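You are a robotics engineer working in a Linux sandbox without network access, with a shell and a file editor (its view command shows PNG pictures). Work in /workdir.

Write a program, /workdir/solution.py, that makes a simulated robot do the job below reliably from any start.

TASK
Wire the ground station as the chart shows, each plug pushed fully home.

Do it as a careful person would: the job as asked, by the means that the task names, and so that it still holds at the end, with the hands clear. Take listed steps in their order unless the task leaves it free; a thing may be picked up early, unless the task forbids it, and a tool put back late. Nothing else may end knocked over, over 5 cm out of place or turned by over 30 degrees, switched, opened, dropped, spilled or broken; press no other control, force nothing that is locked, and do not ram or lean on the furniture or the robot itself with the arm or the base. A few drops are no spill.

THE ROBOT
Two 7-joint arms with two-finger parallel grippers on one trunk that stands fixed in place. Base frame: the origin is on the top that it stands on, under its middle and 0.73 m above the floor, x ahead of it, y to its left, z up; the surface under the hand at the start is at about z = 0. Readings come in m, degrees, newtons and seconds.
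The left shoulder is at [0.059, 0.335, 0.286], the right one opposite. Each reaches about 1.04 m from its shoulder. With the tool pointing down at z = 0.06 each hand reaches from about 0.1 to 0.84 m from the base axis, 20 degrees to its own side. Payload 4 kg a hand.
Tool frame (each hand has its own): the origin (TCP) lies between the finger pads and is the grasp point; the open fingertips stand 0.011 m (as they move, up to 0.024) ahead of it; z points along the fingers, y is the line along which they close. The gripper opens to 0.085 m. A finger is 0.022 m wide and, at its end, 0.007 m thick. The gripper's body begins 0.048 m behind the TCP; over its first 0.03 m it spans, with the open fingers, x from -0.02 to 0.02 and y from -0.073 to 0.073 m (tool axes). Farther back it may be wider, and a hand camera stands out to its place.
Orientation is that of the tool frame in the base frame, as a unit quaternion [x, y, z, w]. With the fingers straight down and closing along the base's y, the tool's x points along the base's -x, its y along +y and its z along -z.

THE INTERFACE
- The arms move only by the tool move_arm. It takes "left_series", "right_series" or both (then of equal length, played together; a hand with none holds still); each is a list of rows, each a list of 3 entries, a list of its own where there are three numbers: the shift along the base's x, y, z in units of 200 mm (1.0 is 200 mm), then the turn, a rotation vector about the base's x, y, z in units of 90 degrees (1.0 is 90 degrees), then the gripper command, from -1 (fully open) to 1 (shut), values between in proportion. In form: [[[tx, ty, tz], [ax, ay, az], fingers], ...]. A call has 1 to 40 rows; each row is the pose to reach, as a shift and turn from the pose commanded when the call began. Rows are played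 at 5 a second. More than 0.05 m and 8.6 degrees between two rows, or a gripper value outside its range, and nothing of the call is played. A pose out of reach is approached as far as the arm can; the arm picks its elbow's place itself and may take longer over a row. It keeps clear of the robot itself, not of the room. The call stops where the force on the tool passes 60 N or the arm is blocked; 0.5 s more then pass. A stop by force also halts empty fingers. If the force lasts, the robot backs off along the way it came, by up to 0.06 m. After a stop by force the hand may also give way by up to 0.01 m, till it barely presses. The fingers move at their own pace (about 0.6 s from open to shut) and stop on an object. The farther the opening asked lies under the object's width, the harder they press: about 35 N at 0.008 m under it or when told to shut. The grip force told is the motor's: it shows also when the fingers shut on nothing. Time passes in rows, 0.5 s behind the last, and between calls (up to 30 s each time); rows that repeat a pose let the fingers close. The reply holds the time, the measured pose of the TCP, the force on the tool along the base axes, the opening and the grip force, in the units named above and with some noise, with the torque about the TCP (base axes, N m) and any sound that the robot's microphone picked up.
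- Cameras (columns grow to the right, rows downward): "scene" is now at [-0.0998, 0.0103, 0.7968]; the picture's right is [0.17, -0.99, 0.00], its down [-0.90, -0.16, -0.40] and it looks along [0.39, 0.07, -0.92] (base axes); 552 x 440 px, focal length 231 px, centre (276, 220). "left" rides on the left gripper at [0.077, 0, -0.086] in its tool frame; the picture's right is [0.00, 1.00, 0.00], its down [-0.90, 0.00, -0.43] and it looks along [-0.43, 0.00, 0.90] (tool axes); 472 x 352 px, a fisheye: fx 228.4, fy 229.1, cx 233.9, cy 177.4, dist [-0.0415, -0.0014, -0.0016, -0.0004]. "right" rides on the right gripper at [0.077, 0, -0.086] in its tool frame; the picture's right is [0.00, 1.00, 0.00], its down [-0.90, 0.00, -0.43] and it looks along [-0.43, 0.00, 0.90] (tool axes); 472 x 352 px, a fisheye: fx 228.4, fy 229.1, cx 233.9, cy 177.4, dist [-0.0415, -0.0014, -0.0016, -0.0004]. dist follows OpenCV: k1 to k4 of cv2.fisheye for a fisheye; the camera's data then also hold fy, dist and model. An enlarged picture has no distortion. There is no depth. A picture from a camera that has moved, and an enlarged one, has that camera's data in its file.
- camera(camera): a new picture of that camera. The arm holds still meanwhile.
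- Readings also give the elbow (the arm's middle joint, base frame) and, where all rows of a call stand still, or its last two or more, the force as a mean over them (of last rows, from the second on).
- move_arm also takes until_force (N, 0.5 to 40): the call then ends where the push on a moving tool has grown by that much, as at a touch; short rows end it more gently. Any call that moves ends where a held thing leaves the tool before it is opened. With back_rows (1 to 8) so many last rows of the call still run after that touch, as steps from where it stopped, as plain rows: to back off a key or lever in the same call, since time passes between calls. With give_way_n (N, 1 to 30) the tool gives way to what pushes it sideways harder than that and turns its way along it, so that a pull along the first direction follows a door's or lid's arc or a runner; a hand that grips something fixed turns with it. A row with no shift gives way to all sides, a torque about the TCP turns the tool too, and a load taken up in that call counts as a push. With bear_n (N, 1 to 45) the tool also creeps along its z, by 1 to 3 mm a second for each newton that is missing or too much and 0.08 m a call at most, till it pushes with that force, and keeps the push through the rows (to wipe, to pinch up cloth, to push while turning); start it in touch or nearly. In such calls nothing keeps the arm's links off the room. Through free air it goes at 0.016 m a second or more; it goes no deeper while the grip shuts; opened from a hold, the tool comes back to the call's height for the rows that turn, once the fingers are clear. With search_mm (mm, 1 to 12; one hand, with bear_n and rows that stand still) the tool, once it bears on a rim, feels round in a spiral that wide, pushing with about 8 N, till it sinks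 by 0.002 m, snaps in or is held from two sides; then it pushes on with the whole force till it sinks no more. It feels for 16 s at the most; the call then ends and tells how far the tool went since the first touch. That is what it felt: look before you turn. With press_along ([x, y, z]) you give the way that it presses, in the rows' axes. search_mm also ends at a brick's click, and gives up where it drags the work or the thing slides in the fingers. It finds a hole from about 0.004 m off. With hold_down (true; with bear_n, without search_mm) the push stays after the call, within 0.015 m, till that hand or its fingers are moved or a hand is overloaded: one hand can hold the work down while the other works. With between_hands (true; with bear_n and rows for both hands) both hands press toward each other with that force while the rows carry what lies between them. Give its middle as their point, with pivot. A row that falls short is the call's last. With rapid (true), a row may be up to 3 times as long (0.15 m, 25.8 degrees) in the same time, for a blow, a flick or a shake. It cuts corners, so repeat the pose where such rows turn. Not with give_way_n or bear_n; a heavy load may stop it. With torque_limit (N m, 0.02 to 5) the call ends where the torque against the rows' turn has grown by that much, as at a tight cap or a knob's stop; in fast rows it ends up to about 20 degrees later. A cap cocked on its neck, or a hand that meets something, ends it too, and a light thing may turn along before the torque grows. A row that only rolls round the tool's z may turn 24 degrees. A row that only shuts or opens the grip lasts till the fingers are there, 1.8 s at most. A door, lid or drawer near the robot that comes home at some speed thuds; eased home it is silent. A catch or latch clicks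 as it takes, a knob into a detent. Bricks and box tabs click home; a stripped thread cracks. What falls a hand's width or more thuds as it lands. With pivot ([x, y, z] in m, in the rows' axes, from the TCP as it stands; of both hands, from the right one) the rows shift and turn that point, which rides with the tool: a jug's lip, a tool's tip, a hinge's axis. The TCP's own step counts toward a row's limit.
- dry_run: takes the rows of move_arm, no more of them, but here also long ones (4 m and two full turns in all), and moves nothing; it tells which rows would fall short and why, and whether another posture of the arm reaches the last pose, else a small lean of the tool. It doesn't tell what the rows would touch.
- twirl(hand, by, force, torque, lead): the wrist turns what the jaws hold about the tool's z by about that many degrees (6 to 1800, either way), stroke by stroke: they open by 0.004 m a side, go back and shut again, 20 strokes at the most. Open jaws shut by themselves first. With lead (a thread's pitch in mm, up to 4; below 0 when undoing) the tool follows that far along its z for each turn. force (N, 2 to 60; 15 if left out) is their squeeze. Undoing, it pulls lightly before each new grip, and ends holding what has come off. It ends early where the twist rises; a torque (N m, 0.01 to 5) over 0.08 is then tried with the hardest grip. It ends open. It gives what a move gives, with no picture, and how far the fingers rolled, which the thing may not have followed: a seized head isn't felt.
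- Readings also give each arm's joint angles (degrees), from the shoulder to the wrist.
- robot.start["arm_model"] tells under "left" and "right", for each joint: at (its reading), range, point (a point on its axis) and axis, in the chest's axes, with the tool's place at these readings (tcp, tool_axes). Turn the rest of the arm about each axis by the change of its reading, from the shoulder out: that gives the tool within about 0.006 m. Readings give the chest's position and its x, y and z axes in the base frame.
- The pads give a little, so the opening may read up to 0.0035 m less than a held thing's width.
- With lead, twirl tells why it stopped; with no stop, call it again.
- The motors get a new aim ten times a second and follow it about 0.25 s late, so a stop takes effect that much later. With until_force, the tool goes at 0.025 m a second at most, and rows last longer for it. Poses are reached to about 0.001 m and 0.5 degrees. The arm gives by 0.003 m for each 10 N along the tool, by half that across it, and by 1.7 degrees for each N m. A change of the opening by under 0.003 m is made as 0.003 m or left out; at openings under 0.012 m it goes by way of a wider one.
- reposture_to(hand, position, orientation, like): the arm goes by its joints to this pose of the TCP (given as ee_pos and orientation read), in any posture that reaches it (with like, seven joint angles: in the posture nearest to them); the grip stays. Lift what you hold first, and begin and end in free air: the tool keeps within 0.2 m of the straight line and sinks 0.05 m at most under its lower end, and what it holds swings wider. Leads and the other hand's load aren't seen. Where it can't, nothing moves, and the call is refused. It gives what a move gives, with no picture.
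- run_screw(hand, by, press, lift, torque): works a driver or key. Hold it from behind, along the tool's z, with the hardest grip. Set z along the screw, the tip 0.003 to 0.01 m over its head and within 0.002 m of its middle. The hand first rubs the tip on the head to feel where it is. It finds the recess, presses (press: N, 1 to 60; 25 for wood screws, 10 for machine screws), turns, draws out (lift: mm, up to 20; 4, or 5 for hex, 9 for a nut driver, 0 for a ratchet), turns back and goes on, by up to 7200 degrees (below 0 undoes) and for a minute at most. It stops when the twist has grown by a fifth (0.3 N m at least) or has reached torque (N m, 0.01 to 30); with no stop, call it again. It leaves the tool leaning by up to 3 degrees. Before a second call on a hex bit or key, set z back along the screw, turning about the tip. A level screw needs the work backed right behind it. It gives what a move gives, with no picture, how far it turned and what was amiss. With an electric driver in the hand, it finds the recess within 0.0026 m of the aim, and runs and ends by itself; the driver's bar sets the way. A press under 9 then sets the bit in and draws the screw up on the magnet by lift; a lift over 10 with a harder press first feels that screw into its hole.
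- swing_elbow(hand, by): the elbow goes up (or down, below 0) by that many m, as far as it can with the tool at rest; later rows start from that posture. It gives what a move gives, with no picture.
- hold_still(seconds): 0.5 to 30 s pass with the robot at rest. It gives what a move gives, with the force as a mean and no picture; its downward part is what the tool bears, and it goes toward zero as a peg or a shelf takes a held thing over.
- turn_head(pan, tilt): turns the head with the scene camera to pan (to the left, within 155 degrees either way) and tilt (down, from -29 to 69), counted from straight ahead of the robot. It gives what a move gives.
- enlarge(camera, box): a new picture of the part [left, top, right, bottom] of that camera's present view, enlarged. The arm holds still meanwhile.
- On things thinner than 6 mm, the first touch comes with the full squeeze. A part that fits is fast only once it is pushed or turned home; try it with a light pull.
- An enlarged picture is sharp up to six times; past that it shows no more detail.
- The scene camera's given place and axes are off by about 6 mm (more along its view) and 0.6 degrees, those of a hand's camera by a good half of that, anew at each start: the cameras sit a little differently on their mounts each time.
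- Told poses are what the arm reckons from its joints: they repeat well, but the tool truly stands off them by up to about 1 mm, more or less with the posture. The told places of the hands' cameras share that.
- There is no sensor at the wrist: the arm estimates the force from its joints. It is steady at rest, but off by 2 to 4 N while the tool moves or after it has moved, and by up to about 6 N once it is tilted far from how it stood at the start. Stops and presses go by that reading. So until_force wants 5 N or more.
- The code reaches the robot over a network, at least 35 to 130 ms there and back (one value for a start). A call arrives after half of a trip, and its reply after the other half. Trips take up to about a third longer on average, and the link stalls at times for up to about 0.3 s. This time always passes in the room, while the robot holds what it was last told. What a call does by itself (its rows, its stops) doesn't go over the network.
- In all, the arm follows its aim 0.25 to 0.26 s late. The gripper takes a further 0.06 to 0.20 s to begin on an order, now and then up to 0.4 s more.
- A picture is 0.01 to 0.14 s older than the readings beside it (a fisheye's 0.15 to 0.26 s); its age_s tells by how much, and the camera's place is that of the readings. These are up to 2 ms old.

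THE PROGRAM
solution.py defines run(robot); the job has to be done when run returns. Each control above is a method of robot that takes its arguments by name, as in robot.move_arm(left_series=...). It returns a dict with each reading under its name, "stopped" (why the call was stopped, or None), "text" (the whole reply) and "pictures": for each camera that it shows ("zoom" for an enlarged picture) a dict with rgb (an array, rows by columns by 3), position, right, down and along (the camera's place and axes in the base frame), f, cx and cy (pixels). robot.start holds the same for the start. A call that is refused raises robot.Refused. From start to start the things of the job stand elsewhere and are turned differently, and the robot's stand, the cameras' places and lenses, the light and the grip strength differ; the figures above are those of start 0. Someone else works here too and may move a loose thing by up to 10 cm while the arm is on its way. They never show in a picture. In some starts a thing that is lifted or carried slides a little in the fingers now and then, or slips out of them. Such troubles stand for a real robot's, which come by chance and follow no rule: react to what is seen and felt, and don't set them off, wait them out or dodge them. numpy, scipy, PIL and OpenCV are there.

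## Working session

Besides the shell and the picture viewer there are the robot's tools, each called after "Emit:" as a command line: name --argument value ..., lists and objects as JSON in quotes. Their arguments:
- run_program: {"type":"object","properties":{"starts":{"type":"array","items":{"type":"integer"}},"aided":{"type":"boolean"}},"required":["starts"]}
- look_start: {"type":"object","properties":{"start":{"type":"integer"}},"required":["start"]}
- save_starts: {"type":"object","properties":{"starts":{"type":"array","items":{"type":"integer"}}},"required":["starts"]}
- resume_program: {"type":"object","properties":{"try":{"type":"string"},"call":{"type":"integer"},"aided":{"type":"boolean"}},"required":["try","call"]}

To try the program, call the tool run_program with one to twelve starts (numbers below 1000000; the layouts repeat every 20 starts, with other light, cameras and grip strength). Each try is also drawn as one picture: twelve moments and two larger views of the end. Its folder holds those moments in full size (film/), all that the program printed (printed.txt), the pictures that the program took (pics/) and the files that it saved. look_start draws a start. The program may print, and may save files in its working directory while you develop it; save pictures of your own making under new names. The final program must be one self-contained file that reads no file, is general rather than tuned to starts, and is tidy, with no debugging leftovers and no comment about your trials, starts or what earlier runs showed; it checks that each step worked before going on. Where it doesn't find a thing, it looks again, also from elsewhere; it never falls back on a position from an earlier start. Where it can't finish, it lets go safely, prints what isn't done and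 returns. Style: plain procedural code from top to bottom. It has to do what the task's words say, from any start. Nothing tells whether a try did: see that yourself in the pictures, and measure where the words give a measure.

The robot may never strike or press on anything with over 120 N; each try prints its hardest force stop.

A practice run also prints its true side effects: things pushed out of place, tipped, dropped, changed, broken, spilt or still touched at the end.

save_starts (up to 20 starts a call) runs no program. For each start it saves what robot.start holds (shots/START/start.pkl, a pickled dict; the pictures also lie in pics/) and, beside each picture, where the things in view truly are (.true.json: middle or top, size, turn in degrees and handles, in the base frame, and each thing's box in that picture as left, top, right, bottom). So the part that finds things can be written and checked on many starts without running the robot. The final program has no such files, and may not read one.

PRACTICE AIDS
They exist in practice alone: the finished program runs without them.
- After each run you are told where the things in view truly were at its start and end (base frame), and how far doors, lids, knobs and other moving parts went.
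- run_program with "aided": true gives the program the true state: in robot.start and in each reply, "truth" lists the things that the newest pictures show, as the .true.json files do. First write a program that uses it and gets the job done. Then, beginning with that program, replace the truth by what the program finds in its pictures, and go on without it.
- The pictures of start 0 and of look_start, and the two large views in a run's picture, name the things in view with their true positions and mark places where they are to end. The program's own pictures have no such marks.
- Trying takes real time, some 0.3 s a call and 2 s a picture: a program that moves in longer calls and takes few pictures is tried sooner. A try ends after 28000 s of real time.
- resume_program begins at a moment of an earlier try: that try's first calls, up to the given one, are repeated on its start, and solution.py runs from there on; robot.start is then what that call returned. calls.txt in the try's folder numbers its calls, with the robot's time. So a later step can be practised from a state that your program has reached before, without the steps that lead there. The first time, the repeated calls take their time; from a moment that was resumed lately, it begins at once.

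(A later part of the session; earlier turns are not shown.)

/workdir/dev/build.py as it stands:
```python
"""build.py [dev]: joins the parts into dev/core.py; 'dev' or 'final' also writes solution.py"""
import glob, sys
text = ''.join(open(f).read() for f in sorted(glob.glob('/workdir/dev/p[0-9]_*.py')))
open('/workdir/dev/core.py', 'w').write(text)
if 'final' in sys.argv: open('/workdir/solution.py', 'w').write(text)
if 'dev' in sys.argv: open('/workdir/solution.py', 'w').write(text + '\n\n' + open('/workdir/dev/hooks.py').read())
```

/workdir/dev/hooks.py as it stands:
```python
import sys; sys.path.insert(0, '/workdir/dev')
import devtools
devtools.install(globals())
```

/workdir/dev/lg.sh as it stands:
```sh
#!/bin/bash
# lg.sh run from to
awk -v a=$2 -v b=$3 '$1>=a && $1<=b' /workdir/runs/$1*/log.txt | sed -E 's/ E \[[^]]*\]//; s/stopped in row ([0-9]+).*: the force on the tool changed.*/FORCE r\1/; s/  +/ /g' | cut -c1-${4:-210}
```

```bash
cd /workdir && dev/lg.sh 029_start183 96 128 170 | grep -v "LOOK"; dev/lg.sh 029_start197 82 104 170 | grep -v LOOK
```

```text
 96 111.8 STEP R (-43,233,70;0.73) left tips 4.0 open 17 lean 13 run body-6 to 3 cost 0.77 2.5s
 96 111.8 take_hold []
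 97 121.2 > l 15 [0.5724, 0.3293, 0.0807] F [-1.1, -0.8, -0.3] w 0.0168 g 0.1 J [4, 38, 16, 101, 146, -38, 7] 2.8s
 98 121.2 SIGHT l d [1.3 1.3] turn 0 score 0.91
 99 123.0 > l 3 [0.5737, 0.3293, 0.043] F [-0.4, -0.4, 0.7] w 0.0168 g 0.1 J [3, 42, 13, 102, 143, -33, 11] 1.3s
 100 124.8 > l 6 {'until_force': 8} [0.574, 0.3288, 0.028] F [-2.0, -1.5, 3.9] w 0.0168 g 0.0 J [2, 44, 12, 102, 142, -31, 12] 1.4s
 101 126.1 > l 3 [0.574, 0.3292, 0.0277] F [-1.2, -0.9, 2.9] w 0.0139 g 0.2 J [2, 44, 12, 102, 142, -31, 12] 1.1s
 102 127.3 > l 3 [0.574, 0.3293, 0.0278] F [-1.4, -1.2, 3.5] w 0.0136 g 15.7 J [2, 44, 12, 102, 142, -31, 12] 1.6s
 103 128.9 > l 3 [0.5741, 0.3289, 0.028] F [-1.7, -1.6, 5.6] w 0.0171 g 0.1 J [2, 44, 12, 102, 142, -31, 12] 1.7s
 104 130.3 > l 4 [0.5738, 0.3285, 0.0819] F [-1.2, 0.1, -1.4] w 0.0171 g 0.0 J [5, 38, 17, 100, 145, -39, 8] 1.0s
 104 130.3 = False
 105 133.8 > l 14 [0.3419, 0.5892, 0.22] F [-0.4, -1.8, -1.9] w 0.0171 g 0.0 J [-9, 18, 43, 106, 165, -60, -4] 2.1s
 106 135.3 > l 0 [0.3419, 0.5897, 0.2198] F [0.5, -0.6, -1.8] w 0.0171 g 0.1 J [-22, 16, 25, 105, 172, -59, -11] 1.4s
 113 135.3 STEP R (-43,233,72;0.74) left tips 2.5 open 14 lean 7 run cord-35 to [-95. 209.] cost 1.51 3.1s
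 113 135.3 take_hold []
 114 144.0 > l 15 [0.5558, 0.3187, 0.0801] F [-0.8, -1.2, -0.9] w 0.0145 g 0.1 J [9, 38, 16, 100, 155, -40, -1] 2.5s
 116 145.4 > l 3 [0.557, 0.3177, 0.0415] F [-3.4, -0.3, 2.0] w 0.0145 g 0.1 J [8, 42, 15, 101, 152, -35, 0] 0.8s
 117 147.2 > l 6 {'until_force': 8} [0.5581, 0.3183, 0.0269] F [-1.7, -0.2, 3.8] w 0.0145 g 0.0 J [7, 44, 14, 101, 151, -33, 2] 1.5s
 118 148.7 > l 3 [0.5578, 0.3183, 0.0263] F [-3.7, -0.2, 3.8] w 0.0067 g 28.6 J [7, 44, 14, 101, 151, -33, 2] 2.0s
 119 150.1 > l 3 [0.5581, 0.3178, 0.0265] F [-3.3, -1.1, 2.8] w 0.0139 g 0.0 J [7, 44, 14, 101, 151, -33, 1] 1.6s
 120 151.5 > l 4 [0.5577, 0.3181, 0.0804] F [-2.3, -1.2, -0.4] w 0.0139 g 0.1 J [10, 38, 18, 99, 154, -41, 0] 1.1s
 120 151.5 = False
 121 154.9 > l 13 [0.3416, 0.5893, 0.2204] F [-1.8, -0.6, 0.4] w 0.0139 g 0.1 J [-10, 18, 41, 106, 166, -60, -4] 2.6s
 128 154.9 STEP R (-42,232,70;0.71) left tips 6.0 open 21 lean 19 run body-6 to [-92. 227.] cost 1.64 2.4s
 128 154.9 take_hold []
 82 104.7 STEP R (-34,-277,-70;0.76) left tips 8.6 open 21 lean 30 run body-6 to [ -88. -312.] cost 1.88 3.4s
 82 104.7 take_hold []
 83 116.2 > l 30 [0.4246, -0.2637, 0.0843] F [-0.1, 0.7, 0.3] w 0.0208 g 0.0 J [53, 65, -42, 60, 73, 72, 147] 5.4s
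 84 116.2 SIGHT l d [-1.2 0.9] turn 0 score 0.78
 85 118.0 > l 3 [0.4231, -0.2615, 0.044] F [0.3, -0.3, 0.4] w 0.0208 g 0.1 J [53, 67, -40, 62, 74, 69, 143] 1.3s
 86 119.6 > l 5 {'until_force': 8} [0.424, -0.2626, 0.0293] F [0.8, 0.7, 0.5] w 0.0208 g 0.0 J [54, 69, -39, 62, 75, 68, 142] 1.3s
 87 121.1 > l 3 [0.424, -0.2625, 0.0292] F [0.9, 1.1, -0.1] w 0.0136 g 0.1 J [54, 69, -39, 62, 75, 68, 142] 1.2s
 88 122.3 > l 3 [0.4241, -0.2627, 0.0298] F [0.9, 1.2, 0.9] w 0.0096 g 0.6 J [54, 69, -39, 62, 75, 68, 142] 1.4s
 89 123.8 > l 3 [0.4243, -0.2627, 0.0286] F [0.2, 0.0, 0.2] w 0.0 g 34.0 J [54, 69, -39, 62, 75, 68, 142] 2.2s
 90 125.4 > l 3 [0.4244, -0.2625, 0.0294] F [0.8, 0.3, 1.6] w 0.0208 g 0.0 J [54, 69, -39, 62, 75, 68, 142] 1.2s
 91 126.9 > l 4 [0.4241, -0.2626, 0.084] F [0.7, 0.1, -1.5] w 0.0208 g 0.1 J [54, 64, -41, 61, 72, 71, 146] 1.2s
 91 126.9 = False
 92 133.5 > l 30 [0.341, 0.5897, 0.2199] F [0.0, 0.7, -0.4] w 0.0208 g 0.0 J [-64, 18, -28, 104, 10, 59, 110] 5.6s
 95 133.5 STEP R (-12,-267,-59;0.81) right tips 0.8 open 14 lean 0 run cord-107 to [-150. -158.] cost 2.16 2.7s
 95 133.5 take_hold []
 96 142.6 > r 17 [0.402, -0.1688, 0.0801] F [0.6, 1.7, -2.0] w 0.0144 g 0.2 J [4, 32, -27, 116, 25, 36, 68] 2.9s
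 98 144.0 > r 3 [0.4048, -0.1673, 0.0411] F [0.3, 2.0, -2.2] w 0.0144 g 0.1 J [8, 37, -23, 117, 29, 30, 65] 1.1s
 99 145.6 > r 5 {'until_force': 8} [0.4045, -0.1676, 0.0306] F [-1.5, 1.7, 0.0] w 0.0144 g 0.1 J [9, 38, -22, 118, 29, 28, 64] FORCE r5
 100 146.8 > r 3 [0.4046, -0.1676, 0.0306] F [-1.5, 1.8, -0.1] w 0.0144 g 0.0 J [9, 38, -22, 118, 29, 28, 64] 1.0s
 101 148.3 > r 4 [0.4045, -0.1679, 0.0853] F [-0.8, 1.5, -1.9] w 0.0144 g 0.1 J [4, 32, -28, 115, 24, 37, 68] 1.4s
 101 148.3 = False
 102 151.9 > r 15 [0.3416, -0.5895, 0.2198] F [-0.9, 1.2, -2.3] w 0.0144 g 0.1 J [-55, 16, -16, 104, 5, 59, 115] 2.3s
```

```bash
cd /workdir && python dev/build.py final && python dev/lint.py && tail -5 solution.py && grep -n -i "dev\|pickle\|open(\|debug\|trial\|start [0-9]\|layout\|todo\|sys\.\|time\." solution.py; grep -n "print(" solution.py; grep -n "^#\|  #" solution.py; ls runs/029_start180 | grep -v "pkl\|_look"
```

```text
unused top ['run']
1700 lines; {120: 0, 125: 0, 130: 0, 135: 0, 140: 0}
    for a, b in missing_pairs(bot):
        kind = LEAD_KINDS[SOCKET_COLOURS[a]]
        print(f'Not done: the {kind} lead between sockets {a + 1} and {b + 1} from the left.')
    if not missing_pairs(bot):
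        print('All leads are wired as the chart shows, and every plug is home.')
1688:        print(amiss, 'Nothing is wired.')
1693:        print('A call was refused:', refusal)
1697:        print(f'Not done: the {kind} lead between sockets {a + 1} and {b + 1} from the left.')
1699:        print('All leads are wired as the chart shows, and every plug is home.')
20:# The robot's measures in metres.
25:# The fingers' edges on the camera's side at an opening of 0.012: y, span in z, outward change of light; z, span in y.
33:# The station's own measures in metres. Its frame: u into the socket faces, v to the left, z up.
41:# A plug's measures, from the middle of its body along its pin, and the cord between two boots.
46:# Where the top of a plug changes colour: place along the pin, height over the axis, change of colour toward the pin.
48:# The span of pitches that a held plug may seem to have while it sits level.
52:# ---------------------------------------------------------------- geometry
141:# ---------------------------------------------------------------- the station in the head camera
190:# ---------------------------------------------------------------- the chart
261:# ---------------------------------------------------------------- plugs and cords in a picture
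402:# ---------------------------------------------------------------- moving the hands
403:# A pose is seven numbers: the TCP's place, the heading of a held plug, and the tool's lean as a rotation vector.
625:# ---------------------------------------------------------------- taking pictures and setting the cameras right
854:# ---------------------------------------------------------------- which plugs belong together
855:# A lead is the list of its two plugs. Each plug has the nearer half of the cord as its path, from the boot on.
856:# A plug that is out of sight is guessed from the cord and has a score of 0.
997:# ---------------------------------------------------------------- choosing how to take hold
998:# Obstacles are rows of x, y, z and radius. A grasp holds a plug's pin, body or cord, some way along it.
1154:# ---------------------------------------------------------------- choosing the next step
1155:# A step takes a plug by a grasp and either puts it into a socket or sets it down at a pose.
1350:# ---------------------------------------------------------------- looking at the leads
1438:# ---------------------------------------------------------------- taking, shifting and plugging in
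1614:# ---------------------------------------------------------------- the job
calls.txt
film
film.png
log.txt
pics
printed.txt
solution.py
```

Emit:
run_program --starts '[300,301,302,303,304,305,306,307,308,309]'

```text
start 300: the program ran to its end; ended at 488 s after 280 calls; force stops 0; side effects: none; picture: runs/032_start300/film.png
truly, at the start (base frame, m): power lead middle [0.204, 0.091, 0.003]; power plug middle [0.19, 0.311, 0.006], turned -36.0 degrees; power plug middle [0.218, -0.13, 0.006], turned -29.0 degrees; video lead middle [0.243, -0.014, 0.003]; video plug middle [0.213, 0.207, 0.006], turned 70.0 degrees; video plug middle [0.233, -0.236, 0.006], turned 14.0 degrees; power lead middle [0.312, -0.092, 0.004]; power plug middle [0.341, 0.127, 0.006], turned 29.0 degrees; power plug middle [0.285, -0.311, 0.006], turned -130.0 degrees; video lead middle [0.32, 0.03, 0.003]; video plug middle [0.297, 0.253, 0.006], turned -71.0 degrees; video plug middle [0.362, -0.188, 0.006], turned -39.0 degrees; power lead middle [0.379, 0.077, 0.003]; power plug middle [0.358, 0.297, 0.006], turned -63.0 degrees; power plug middle [0.401, -0.143, 0.006], turned -45.0 degrees; wiring chart middle [0.643, 0.007, 0.133], turned -89.0 degrees
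truly, at the end (base frame, m): power lead middle [0.357, -0.135, 0.021]; power plug middle [0.46, -0.017, 0.041], turned -3.0 degrees; power plug middle [0.46, -0.245, 0.042], turned 6.0 degrees; video lead middle [0.353, 0.191, 0.019]; video plug middle [0.462, 0.208, 0.042], turned -116.0 degrees; video plug middle [0.462, 0.147, 0.042], turned -90.0 degrees; power lead middle [0.387, 0.095, 0.026]; power plug middle [0.46, 0.262, 0.042], turned -15.0 degrees; power plug middle [0.46, -0.069, 0.042], turned -128.0 degrees; video lead middle [0.358, -0.077, 0.021]; video plug middle [0.462, 0.043, 0.042], turned 51.0 degrees; video plug middle [0.462, -0.191, 0.042], turned 155.0 degrees; power lead middle [0.357, -0.021, 0.017]; power plug middle [0.46, 0.095, 0.042], turned -12.0 degrees; power plug middle [0.46, -0.121, 0.042], turned -168.0 degrees; scrap tray middle [0.388, -0.46, 0.012], turned -90.0 degrees
All leads are wired as the chart shows, and every plug is home.

start 301: the program ran to its end; ended at 613 s after 347 calls; force stops 0; side effects: none; picture: runs/032_start301/film.png
truly, at the start (base frame, m): power lead middle [0.315, -0.098, 0.003]; power plug middle [0.351, 0.12, 0.006], turned -69.0 degrees; power plug middle [0.278, -0.316, 0.006], turned 87.0 degrees; video lead middle [0.299, -0.025, 0.005]; video plug middle [0.295, 0.196, 0.006], turned -156.0 degrees; video plug middle [0.321, -0.243, 0.006], turned -74.0 degrees; power lead middle [0.291, 0.05, 0.003]; power plug middle [0.262, 0.269, 0.006], turned -46.0 degrees; power plug middle [0.33, -0.167, 0.006], turned -87.0 degrees; video lead middle [0.331, 0.056, 0.003]; video plug middle [0.298, 0.276, 0.006], turned -68.0 degrees; video plug middle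 [0.375, -0.162, 0.006], turned -56.0 degrees; power lead middle [0.419, -0.118, 0.003]; power plug middle [0.406, 0.103, 0.006], turned -65.0 degrees; power plug middle [0.432, -0.339, 0.006], turned -47.0 degrees; wiring chart middle [0.649, -0.065, 0.133], turned -90.0 degrees
truly, at the end (base frame, m): power lead middle [0.36, -0.121, 0.02]; power plug middle [0.46, -0.015, 0.042], turned 100.0 degrees; power plug middle [0.46, -0.245, 0.042], turned -167.0 degrees; video lead middle [0.429, 0.086, 0.046]; video plug middle [0.462, 0.207, 0.042], turned 113.0 degrees; video plug middle [0.462, 0.146, 0.042], turned 38.0 degrees; power lead middle [0.393, -0.036, 0.03]; power plug middle [0.46, 0.095, 0.042], turned 35.0 degrees; power plug middle [0.46, -0.121, 0.042], turned 119.0 degrees; video lead middle [0.361, -0.081, 0.019]; video plug middle [0.462, 0.043, 0.042], turned -6.0 degrees; video plug middle [0.463, -0.191, 0.042], turned 175.0 degrees; power lead middle [0.39, 0.096, 0.018]; power plug middle [0.46, 0.262, 0.042], turned 24.0 degrees; power plug middle [0.46, -0.069, 0.042], turned -50.0 degrees; scrap tray middle [0.388, -0.46, 0.012], turned -90.0 degrees
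All leads are wired as the chart shows, and every plug is home.

start 302: the program ran to its end; ended at 683 s after 357 calls; force stops 0; side effects: none; picture: runs/032_start302/film.png
truly, at the start (base frame, m): power lead middle [0.308, -0.128, 0.003]; power plug middle [0.258, 0.088, 0.006], turned -72.0 degrees; power plug middle [0.359, -0.343, 0.006], turned -64.0 degrees; video lead middle [0.392, 0.106, 0.003]; video plug middle [0.447, 0.317, 0.006], turned -116.0 degrees; video plug middle [0.337, -0.104, 0.006], turned -97.0 degrees; power lead middle [0.328, -0.044, 0.003]; power plug middle [0.343, 0.177, 0.006], turned 28.0 degrees; power plug middle [0.309, -0.264, 0.006], turned -95.0 degrees; video lead middle [0.411, 0.056, 0.004]; video plug middle [0.356, 0.271, 0.006], turned -18.0 degrees; video plug middle [0.441, -0.165, 0.006], turned -85.0 degrees; power lead middle [0.435, -0.124, 0.003]; power plug middle [0.447, 0.096, 0.006], turned -80.0 degrees; power plug middle [0.426, -0.344, 0.006], turned -78.0 degrees; wiring chart middle [0.648, 0.031, 0.133], turned -87.0 degrees
truly, at the end (base frame, m): power lead middle [0.357, -0.135, 0.021]; power plug middle [0.46, -0.017, 0.042], turned 4.0 degrees; power plug middle [0.46, -0.245, 0.042], turned 167.0 degrees; video lead middle [0.407, -0.045, 0.031]; video plug middle [0.462, 0.043, 0.042], turned 95.0 degrees; video plug middle [0.462, -0.19, 0.042], turned 88.0 degrees; power lead middle [0.356, -0.017, 0.02]; power plug middle [0.46, 0.095, 0.042], turned 27.0 degrees; power plug middle [0.46, -0.121, 0.042], turned 139.0 degrees; video lead middle [0.405, 0.112, 0.023]; video plug middle [0.462, 0.208, 0.042], turned 4.0 degrees; video plug middle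 [0.462, 0.147, 0.042], turned 77.0 degrees; power lead middle [0.402, 0.083, 0.029]; power plug middle [0.46, 0.262, 0.042], turned -88.0 degrees; power plug middle [0.46, -0.069, 0.042], turned 44.0 degrees; scrap tray middle [0.388, -0.46, 0.012], turned -90.0 degrees
All leads are wired as the chart shows, and every plug is home.

start 303: the program ran to its end; ended at 560 s after 376 calls; force stops 0; side effects: none; picture: runs/032_start303/film.png
truly, at the start (base frame, m): power lead middle [0.214, 0.198, 0.003]; power plug middle [0.328, 0.388, 0.006], turned -100.0 degrees; power plug middle [0.101, 0.008, 0.006], turned -82.0 degrees; video lead middle [0.375, 0.33, 0.003]; video plug middle [0.53, 0.491, 0.006], turned -128.0 degrees; video plug middle [0.22, 0.169, 0.006], turned -122.0 degrees; power lead middle [0.483, 0.216, 0.003]; power plug middle [0.642, 0.37, 0.006], turned -115.0 degrees; power plug middle [0.323, 0.063, 0.006], turned -97.0 degrees; video lead middle [0.347, 0.181, 0.004]; video plug middle [0.502, 0.334, 0.006], turned -167.0 degrees; video plug middle [0.18, 0.037, 0.006], turned -164.0 degrees; power lead middle [0.382, 0.225, 0.003]; power plug middle [0.512, 0.404, 0.006], turned -107.0 degrees; power plug middle [0.254, 0.046, 0.006], turned -90.0 degrees; wiring chart middle [0.578, 0.018, 0.133], turned -133.0 degrees
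truly, at the end (base frame, m): power lead middle [0.262, 0.111, 0.02]; power plug middle [0.419, 0.122, 0.041], turned -44.0 degrees; power plug middle [0.258, -0.039, 0.042], turned 123.0 degrees; video lead middle [0.475, 0.339, 0.021]; video plug middle [0.58, 0.28, 0.042], turned -7.0 degrees; video plug middle [0.537, 0.237, 0.042], turned -43.0 degrees; power lead middle [0.352, 0.203, 0.019]; power plug middle [0.499, 0.201, 0.042], turned 43.0 degrees; power plug middle [0.346, 0.049, 0.042], turned 53.0 degrees; video lead middle [0.305, 0.152, 0.02]; video plug middle [0.464, 0.163, 0.042], turned -25.0 degrees; video plug middle [0.298, -0.002, 0.042], turned 137.0 degrees; power lead middle [0.449, 0.252, 0.019]; power plug middle [0.617, 0.319, 0.041], turned -48.0 degrees; power plug middle [0.383, 0.085, 0.042], turned 132.0 degrees; scrap tray middle [0.055, -0.14, 0.012], turned -135.0 degrees
All leads are wired as the chart shows, and every plug is home.

start 304: the program ran to its end; ended at 601 s after 332 calls; force stops 0; side effects: none; picture: runs/032_start304/film.png
truly, at the start (base frame, m): power lead middle [0.316, -0.093, 0.004]; power plug middle [0.244, 0.115, 0.006], turned -102.0 degrees; power plug middle [0.38, -0.305, 0.006], turned -151.0 degrees; video lead middle [0.394, 0.086, 0.005]; video plug middle [0.444, 0.304, 0.006], turned -31.0 degrees; video plug middle [0.34, -0.131, 0.008], turned -161.0 degrees; power lead middle [0.314, -0.105, 0.003]; power plug middle [0.361, 0.108, 0.008], turned -9.0 degrees; power plug middle [0.285, -0.319, 0.006], turned -164.0 degrees; video lead middle [0.362, -0.007, 0.003]; video plug middle [0.367, 0.215, 0.006], turned -90.0 degrees; video plug middle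 [0.371, -0.228, 0.006], turned -176.0 degrees; power lead middle [0.358, 0.006, 0.003]; power plug middle [0.317, 0.223, 0.006], turned 125.0 degrees; power plug middle [0.401, -0.212, 0.006], turned 101.0 degrees; wiring chart middle [0.647, 0.005, 0.133], turned -90.0 degrees
truly, at the end (base frame, m): power lead middle [0.384, -0.045, 0.027]; power plug middle [0.46, 0.095, 0.042], turned -9.0 degrees; power plug middle [0.46, -0.121, 0.042], turned -139.0 degrees; video lead middle [0.41, -0.059, 0.016]; video plug middle [0.462, 0.043, 0.042], turned 56.0 degrees; video plug middle [0.462, -0.191, 0.042], turned -90.0 degrees; power lead middle [0.388, 0.094, 0.023]; power plug middle [0.46, 0.262, 0.042], turned 9.0 degrees; power plug middle [0.46, -0.069, 0.042], turned 155.0 degrees; video lead middle [0.387, 0.115, 0.023]; video plug middle [0.462, 0.208, 0.042], turned 51.0 degrees; video plug middle [0.462, 0.147, 0.042], turned 87.0 degrees; power lead middle [0.386, -0.09, 0.021]; power plug middle [0.46, -0.016, 0.042], turned -23.0 degrees; power plug middle [0.46, -0.245, 0.042], turned -160.0 degrees; scrap tray middle [0.388, -0.46, 0.012], turned -90.0 degrees
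All leads are wired as the chart shows, and every plug is home.

start 305: the program ran to its end; ended at 624 s after 416 calls; force stops 0; side effects: none; picture: runs/032_start305/film.png
truly, at the start (base frame, m): power lead middle [0.245, 0.224, 0.003]; power plug middle [0.404, 0.378, 0.006], turned -115.0 degrees; power plug middle [0.086, 0.07, 0.006], turned -97.0 degrees; video lead middle [0.362, 0.147, 0.003]; video plug middle [0.469, 0.342, 0.006], turned -112.0 degrees; video plug middle [0.242, -0.041, 0.006], turned -127.0 degrees; power lead middle [0.365, 0.279, 0.003]; power plug middle [0.514, 0.443, 0.006], turned -79.0 degrees; power plug middle [0.217, 0.115, 0.006], turned -70.0 degrees; video lead middle [0.368, 0.218, 0.004]; video plug middle [0.518, 0.372, 0.006], turned -61.0 degrees; video plug middle [0.215, 0.066, 0.006], turned -170.0 degrees; power lead middle [0.471, 0.265, 0.003]; power plug middle [0.598, 0.447, 0.006], turned 52.0 degrees; power plug middle [0.34, 0.087, 0.006], turned 47.0 degrees; wiring chart middle [0.634, 0.064, 0.133], turned -134.0 degrees
truly, at the end (base frame, m): power lead middle [0.298, 0.146, 0.02]; power plug middle [0.455, 0.157, 0.042], turned -51.0 degrees; power plug middle [0.294, -0.004, 0.042], turned 117.0 degrees; video lead middle [0.365, 0.198, 0.019]; video plug middle [0.499, 0.198, 0.042], turned 49.0 degrees; video plug middle [0.333, 0.033, 0.042], turned 100.0 degrees; power lead middle [0.485, 0.29, 0.027]; power plug middle [0.652, 0.355, 0.042], turned 81.0 degrees; power plug middle [0.418, 0.121, 0.042], turned -26.0 degrees; video lead middle [0.493, 0.326, 0.022]; video plug middle [0.616, 0.315, 0.042], turned 10.0 degrees; video plug middle [0.572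, 0.272, 0.042], turned -10.0 degrees; power lead middle [0.377, 0.219, 0.018]; power plug middle [0.534, 0.237, 0.042], turned -71.0 degrees; power plug middle [0.381, 0.084, 0.042], turned 140.0 degrees; scrap tray middle [0.09, -0.105, 0.012], turned -135.0 degrees
All leads are wired as the chart shows, and every plug is home.

start 306: the program ran to its end; ended at 574 s after 376 calls; force stops 0; side effects: none; picture: runs/032_start306/film.png
truly, at the start (base frame, m): power lead middle [0.193, 0.228, 0.003]; power plug middle [0.37, 0.362, 0.006], turned 28.0 degrees; power plug middle [0.026, 0.084, 0.006], turned 35.0 degrees; video lead middle [0.323, 0.343, 0.004]; video plug middle [0.471, 0.51, 0.006], turned -132.0 degrees; video plug middle [0.185, 0.168, 0.006], turned -93.0 degrees; power lead middle [0.273, 0.125, 0.003]; power plug middle [0.427, 0.285, 0.006], turned -113.0 degrees; power plug middle [0.12, -0.034, 0.006], turned -95.0 degrees; video lead middle [0.353, 0.095, 0.003]; video plug middle [0.512, 0.252, 0.006], turned -129.0 degrees; video plug middle [0.193, -0.062, 0.006], turned -123.0 degrees; power lead middle [0.385, 0.212, 0.003]; power plug middle [0.516, 0.391, 0.006], turned -105.0 degrees; power plug middle [0.255, 0.034, 0.006], turned -87.0 degrees; wiring chart middle [0.639, 0.068, 0.133], turned -134.0 degrees
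truly, at the end (base frame, m): power lead middle [0.262, 0.111, 0.022]; power plug middle [0.419, 0.122, 0.042], turned -155.0 degrees; power plug middle [0.258, -0.039, 0.042], turned -145.0 degrees; video lead middle [0.304, 0.151, 0.022]; video plug middle [0.464, 0.163, 0.042], turned -77.0 degrees; video plug middle [0.298, -0.002, 0.042], turned 125.0 degrees; power lead middle [0.343, 0.193, 0.02]; power plug middle [0.499, 0.201, 0.042], turned -88.0 degrees; power plug middle [0.346, 0.049, 0.042], turned 88.0 degrees; video lead middle [0.453, 0.296, 0.023]; video plug middle [0.58, 0.28, 0.042], turned 44.0 degrees; video plug middle [0.537, 0.237, 0.042], turned -140.0 degrees; power lead middle [0.448, 0.252, 0.022]; power plug middle [0.617, 0.319, 0.042], turned -156.0 degrees; power plug middle [0.383, 0.085, 0.042], turned 165.0 degrees; scrap tray middle [0.055, -0.14, 0.012], turned -135.0 degrees
All leads are wired as the chart shows, and every plug is home.

start 307: the program ran to its end; ended at 607 s after 337 calls; force stops 0; side effects: none; picture: runs/032_start307/film.png
truly, at the start (base frame, m): power lead middle [0.216, 0.065, 0.003]; power plug middle [0.213, 0.286, 0.006], turned -75.0 degrees; power plug middle [0.22, -0.157, 0.006], turned 42.0 degrees; video lead middle [0.238, -0.019, 0.003]; video plug middle [0.225, 0.204, 0.006], turned 87.0 degrees; video plug middle [0.253, -0.242, 0.006], turned 77.0 degrees; power lead middle [0.428, -0.073, 0.003]; power plug middle [0.449, 0.147, 0.006], turned 8.0 degrees; power plug middle [0.424, -0.294, 0.006], turned -57.0 degrees; video lead middle [0.325, 0.061, 0.003]; video plug middle [0.277, 0.28, 0.006], turned -71.0 degrees; video plug middle [0.373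, -0.157, 0.006], turned -66.0 degrees; power lead middle [0.422, 0.033, 0.004]; power plug middle [0.418, 0.253, 0.006], turned -70.0 degrees; power plug middle [0.442, -0.185, 0.006], turned -77.0 degrees; wiring chart middle [0.646, 0.02, 0.133], turned -90.0 degrees
truly, at the end (base frame, m): power lead middle [0.356, -0.019, 0.02]; power plug middle [0.46, 0.095, 0.042], turned 141.0 degrees; power plug middle [0.46, -0.121, 0.042], turned 152.0 degrees; video lead middle [0.347, 0.165, 0.021]; video plug middle [0.462, 0.208, 0.042], turned -8.0 degrees; video plug middle [0.462, 0.147, 0.042], turned -90.0 degrees; power lead middle [0.365, -0.137, 0.02]; power plug middle [0.46, -0.017, 0.042], turned -128.0 degrees; power plug middle [0.46, -0.245, 0.042], turned 130.0 degrees; video lead middle [0.359, -0.069, 0.018]; video plug middle [0.462, 0.043, 0.042], turned 46.0 degrees; video plug middle [0.462, -0.191, 0.042], turned -144.0 degrees; power lead middle [0.388, 0.094, 0.024]; power plug middle [0.46, 0.262, 0.042], turned 60.0 degrees; power plug middle [0.46, -0.069, 0.042], turned -126.0 degrees; scrap tray middle [0.388, -0.46, 0.012], turned -90.0 degrees
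All leads are wired as the chart shows, and every plug is home.

start 308: the program ran to its end; ended at 683 s after 390 calls; force stops 0; side effects: none; picture: runs/032_start308/film.png
truly, at the start (base frame, m): power lead middle [0.303, -0.089, 0.003]; power plug middle [0.238, 0.122, 0.006], turned 43.0 degrees; power plug middle [0.368, -0.3, 0.006], turned -84.0 degrees; video lead middle [0.25, -0.048, 0.004]; video plug middle [0.288, 0.171, 0.006], turned -75.0 degrees; video plug middle [0.245, -0.269, 0.006], turned -90.0 degrees; power lead middle [0.293, 0.097, 0.003]; power plug middle [0.291, 0.318, 0.006], turned 85.0 degrees; power plug middle [0.292, -0.125, 0.006], turned 74.0 degrees; video lead middle [0.334, 0.07, 0.003]; video plug middle [0.324, 0.294, 0.006], turned -81.0 degrees; video plug middle [0.343, -0.153, 0.006], turned -76.0 degrees; power lead middle [0.406, 0.049, 0.003]; power plug middle [0.383, 0.269, 0.006], turned -63.0 degrees; power plug middle [0.428, -0.172, 0.006], turned -45.0 degrees; wiring chart middle [0.647, 0.005, 0.133], turned -90.0 degrees
truly, at the end (base frame, m): power lead middle [0.382, 0.025, 0.03]; power plug middle [0.46, 0.095, 0.042], turned 38.0 degrees; power plug middle [0.459, -0.12, 0.042], turned -129.0 degrees; video lead middle [0.391, 0.12, 0.034]; video plug middle [0.462, 0.208, 0.042], turned 82.0 degrees; video plug middle [0.462, 0.147, 0.042], turned 90.0 degrees; power lead middle [0.387, -0.089, 0.031]; power plug middle [0.46, -0.016, 0.042], turned -55.0 degrees; power plug middle [0.46, -0.244, 0.042], turned -158.0 degrees; video lead middle [0.359, -0.078, 0.019]; video plug middle [0.462, 0.043, 0.042], turned 28.0 degrees; video plug middle [0.463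, -0.191, 0.042], turned 140.0 degrees; power lead middle [0.389, 0.096, 0.02]; power plug middle [0.46, 0.262, 0.042], turned 35.0 degrees; power plug middle [0.46, -0.069, 0.042], turned 113.0 degrees; scrap tray middle [0.388, -0.46, 0.012], turned -90.0 degrees
All leads are wired as the chart shows, and every plug is home.

start 309: the program ran to its end; ended at 701 s after 446 calls; force stops 0; side effects: none; picture: runs/032_start309/film.png
truly, at the start (base frame, m): power lead middle [0.28, 0.306, 0.003]; power plug middle [0.441, 0.458, 0.006], turned -115.0 degrees; power plug middle [0.12, 0.154, 0.006], turned -97.0 degrees; video lead middle [0.335, 0.125, 0.003]; video plug middle [0.45, 0.316, 0.006], turned -113.0 degrees; video plug middle [0.219, -0.067, 0.006], turned -114.0 degrees; power lead middle [0.343, 0.247, 0.003]; power plug middle [0.506, 0.396, 0.006], turned -139.0 degrees; power plug middle [0.181, 0.096, 0.006], turned -109.0 degrees; video lead middle [0.403, 0.284, 0.003]; video plug middle [0.542, 0.458, 0.006], turned 175.0 degrees; video plug middle [0.263, 0.11, 0.006], turned -132.0 degrees; power lead middle [0.462, 0.192, 0.003]; power plug middle [0.621, 0.345, 0.006], turned -101.0 degrees; power plug middle [0.303, 0.038, 0.006], turned -98.0 degrees; wiring chart middle [0.598, 0.033, 0.133], turned -134.0 degrees
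truly, at the end (base frame, m): power lead middle [0.264, 0.112, 0.021]; power plug middle [0.419, 0.122, 0.042], turned -35.0 degrees; power plug middle [0.258, -0.039, 0.042], turned 160.0 degrees; video lead middle [0.333, 0.166, 0.024]; video plug middle [0.464, 0.163, 0.042], turned -109.0 degrees; video plug middle [0.297, -0.001, 0.042], turned 94.0 degrees; power lead middle [0.39, 0.21, 0.025]; power plug middle [0.499, 0.201, 0.042], turned -52.0 degrees; power plug middle [0.346, 0.049, 0.042], turned -131.0 degrees; video lead middle [0.456, 0.293, 0.022]; video plug middle [0.58, 0.28, 0.042], turned -43.0 degrees; video plug middle [0.537, 0.236, 0.042], turned -177.0 degrees; power lead middle [0.448, 0.253, 0.023]; power plug middle [0.617, 0.319, 0.042], turned 89.0 degrees; power plug middle [0.383, 0.085, 0.042], turned 63.0 degrees; scrap tray middle [0.055, -0.14, 0.012], turned -135.0 degrees
All leads are wired as the chart shows, and every plug is home.
```

```bash
cd /workdir && wc -l solution.py && md5sum solution.py && cp solution.py tmp/sol_check.py && python dev/build.py final && md5sum solution.py && cmp solution.py tmp/sol_check.py && echo same; ls runs | tail -15; ls runs/032_start301; grep -n "open(\|import " solution.py
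```

```text
1699 solution.py
ba2d3427e7a8c18bf36b254df3a217ec  solution.py
ba2d3427e7a8c18bf36b254df3a217ec  solution.py
same
029_start196
029_start197
029_start198
030_start160
031_start160
032_start300
032_start301
032_start302
032_start303
032_start304
032_start305
032_start306
032_start307
032_start308
032_start309
calls.txt
film
film.png
pics
printed.txt
solution.py
6:import itertools
8:import cv2
9:import numpy as np
10:from scipy import ndimage
11:from scipy.interpolate import interp1d
12:from scipy.optimize import least_squares
13:from scipy.spatial.transform import Rotation
```

View /workdir/runs/032_start301/film.png

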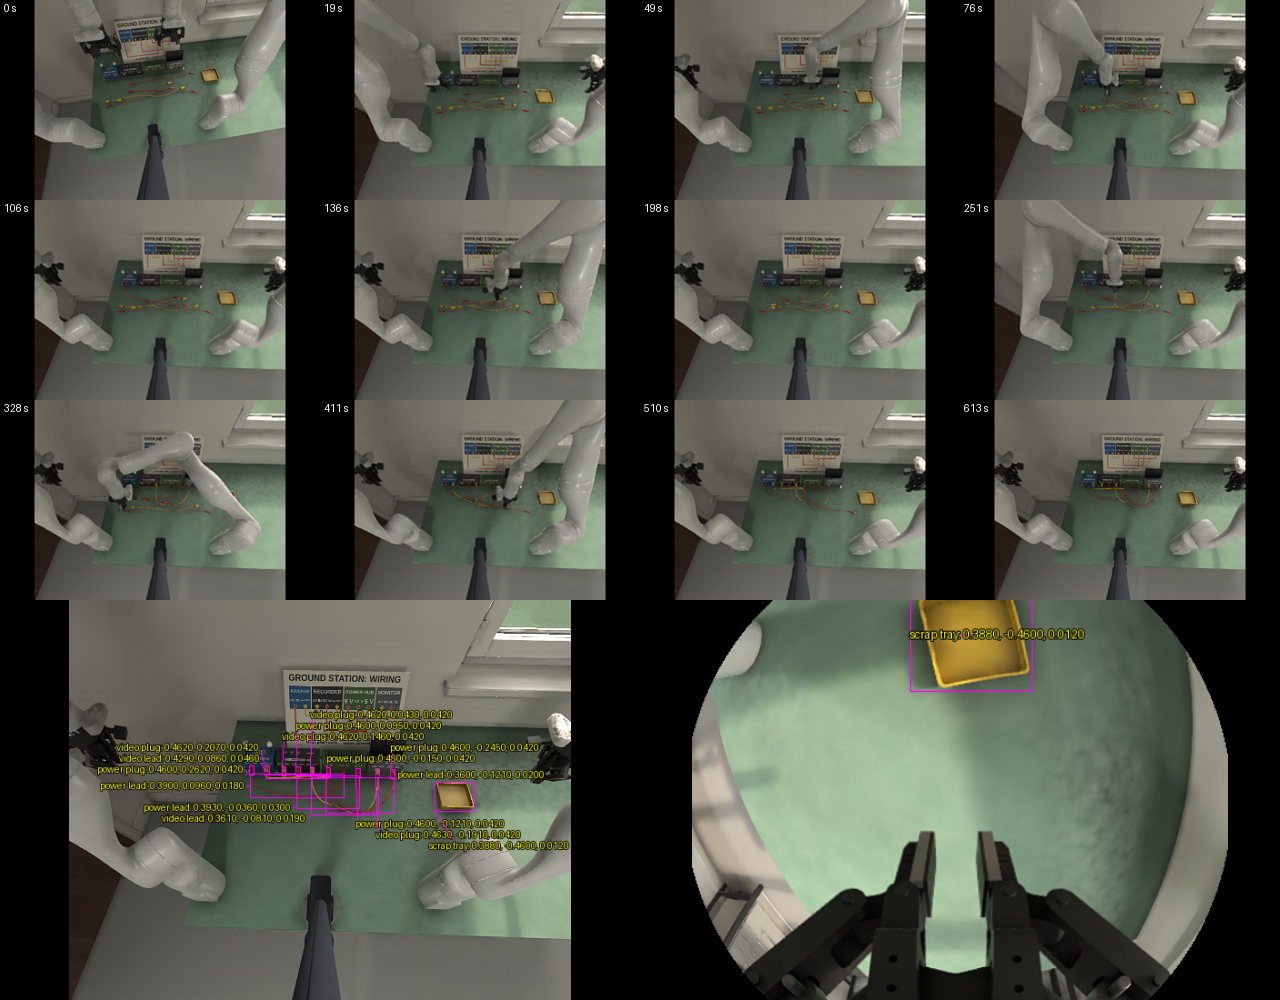

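```bash
cd /workdir && for s in 300 301 302 303 304 305 306 307 308 309; do echo "== $s: $(wc -l < runs/032_start$s/calls.txt) calls; printed:"; cat runs/032_start$s/printed.txt | head -5; tail -1 runs/032_start$s/calls.txt; done; head -30 runs/032_start301/calls.txt
```

```text
== 300: 280 calls; printed:
All leads are wired as the chart shows, and every plug is home.
280 487.9 s move_arm
== 301: 347 calls; printed:
All leads are wired as the chart shows, and every plug is home.
347 613.2 s move_arm
== 302: 357 calls; printed:
All leads are wired as the chart shows, and every plug is home.
357 683.2 s move_arm
== 303: 376 calls; printed:
All leads are wired as the chart shows, and every plug is home.
376 560.2 s move_arm
== 304: 332 calls; printed:
All leads are wired as the chart shows, and every plug is home.
332 601.1 s move_arm
== 305: 416 calls; printed:
All leads are wired as the chart shows, and every plug is home.
416 623.9 s swing_elbow
== 306: 376 calls; printed:
All leads are wired as the chart shows, and every plug is home.
376 574.3 s move_arm
== 307: 337 calls; printed:
All leads are wired as the chart shows, and every plug is home.
337 607.2 s move_arm
== 308: 390 calls; printed:
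All leads are wired as the chart shows, and every plug is home.
390 682.5 s move_arm
== 309: 446 calls; printed:
All leads are wired as the chart shows, and every plug is home.
446 700.7 s move_arm
1 1.3 s turn_head
2 1.4 s camera
3 1.4 s enlarge
4 1.5 s enlarge
5 1.6 s enlarge
6 1.7 s enlarge
7 5.7 s move_arm
8 9.4 s move_arm
9 10.6 s turn_head
10 10.7 s camera
11 10.8 s enlarge
12 10.8 s enlarge
13 12.2 s move_arm
14 14.0 s move_arm
15 14.1 s enlarge
16 14.6 s dry_run
17 18.9 s move_arm
18 19.0 s enlarge
19 19.1 s dry_run
20 20.7 s move_arm
21 20.7 s enlarge
22 20.8 s dry_run
23 23.2 s move_arm
24 23.2 s enlarge
25 23.4 s dry_run
26 24.9 s move_arm
27 25.0 s enlarge
28 25.1 s dry_run
29 28.0 s move_arm
30 28.1 s enlarge
```

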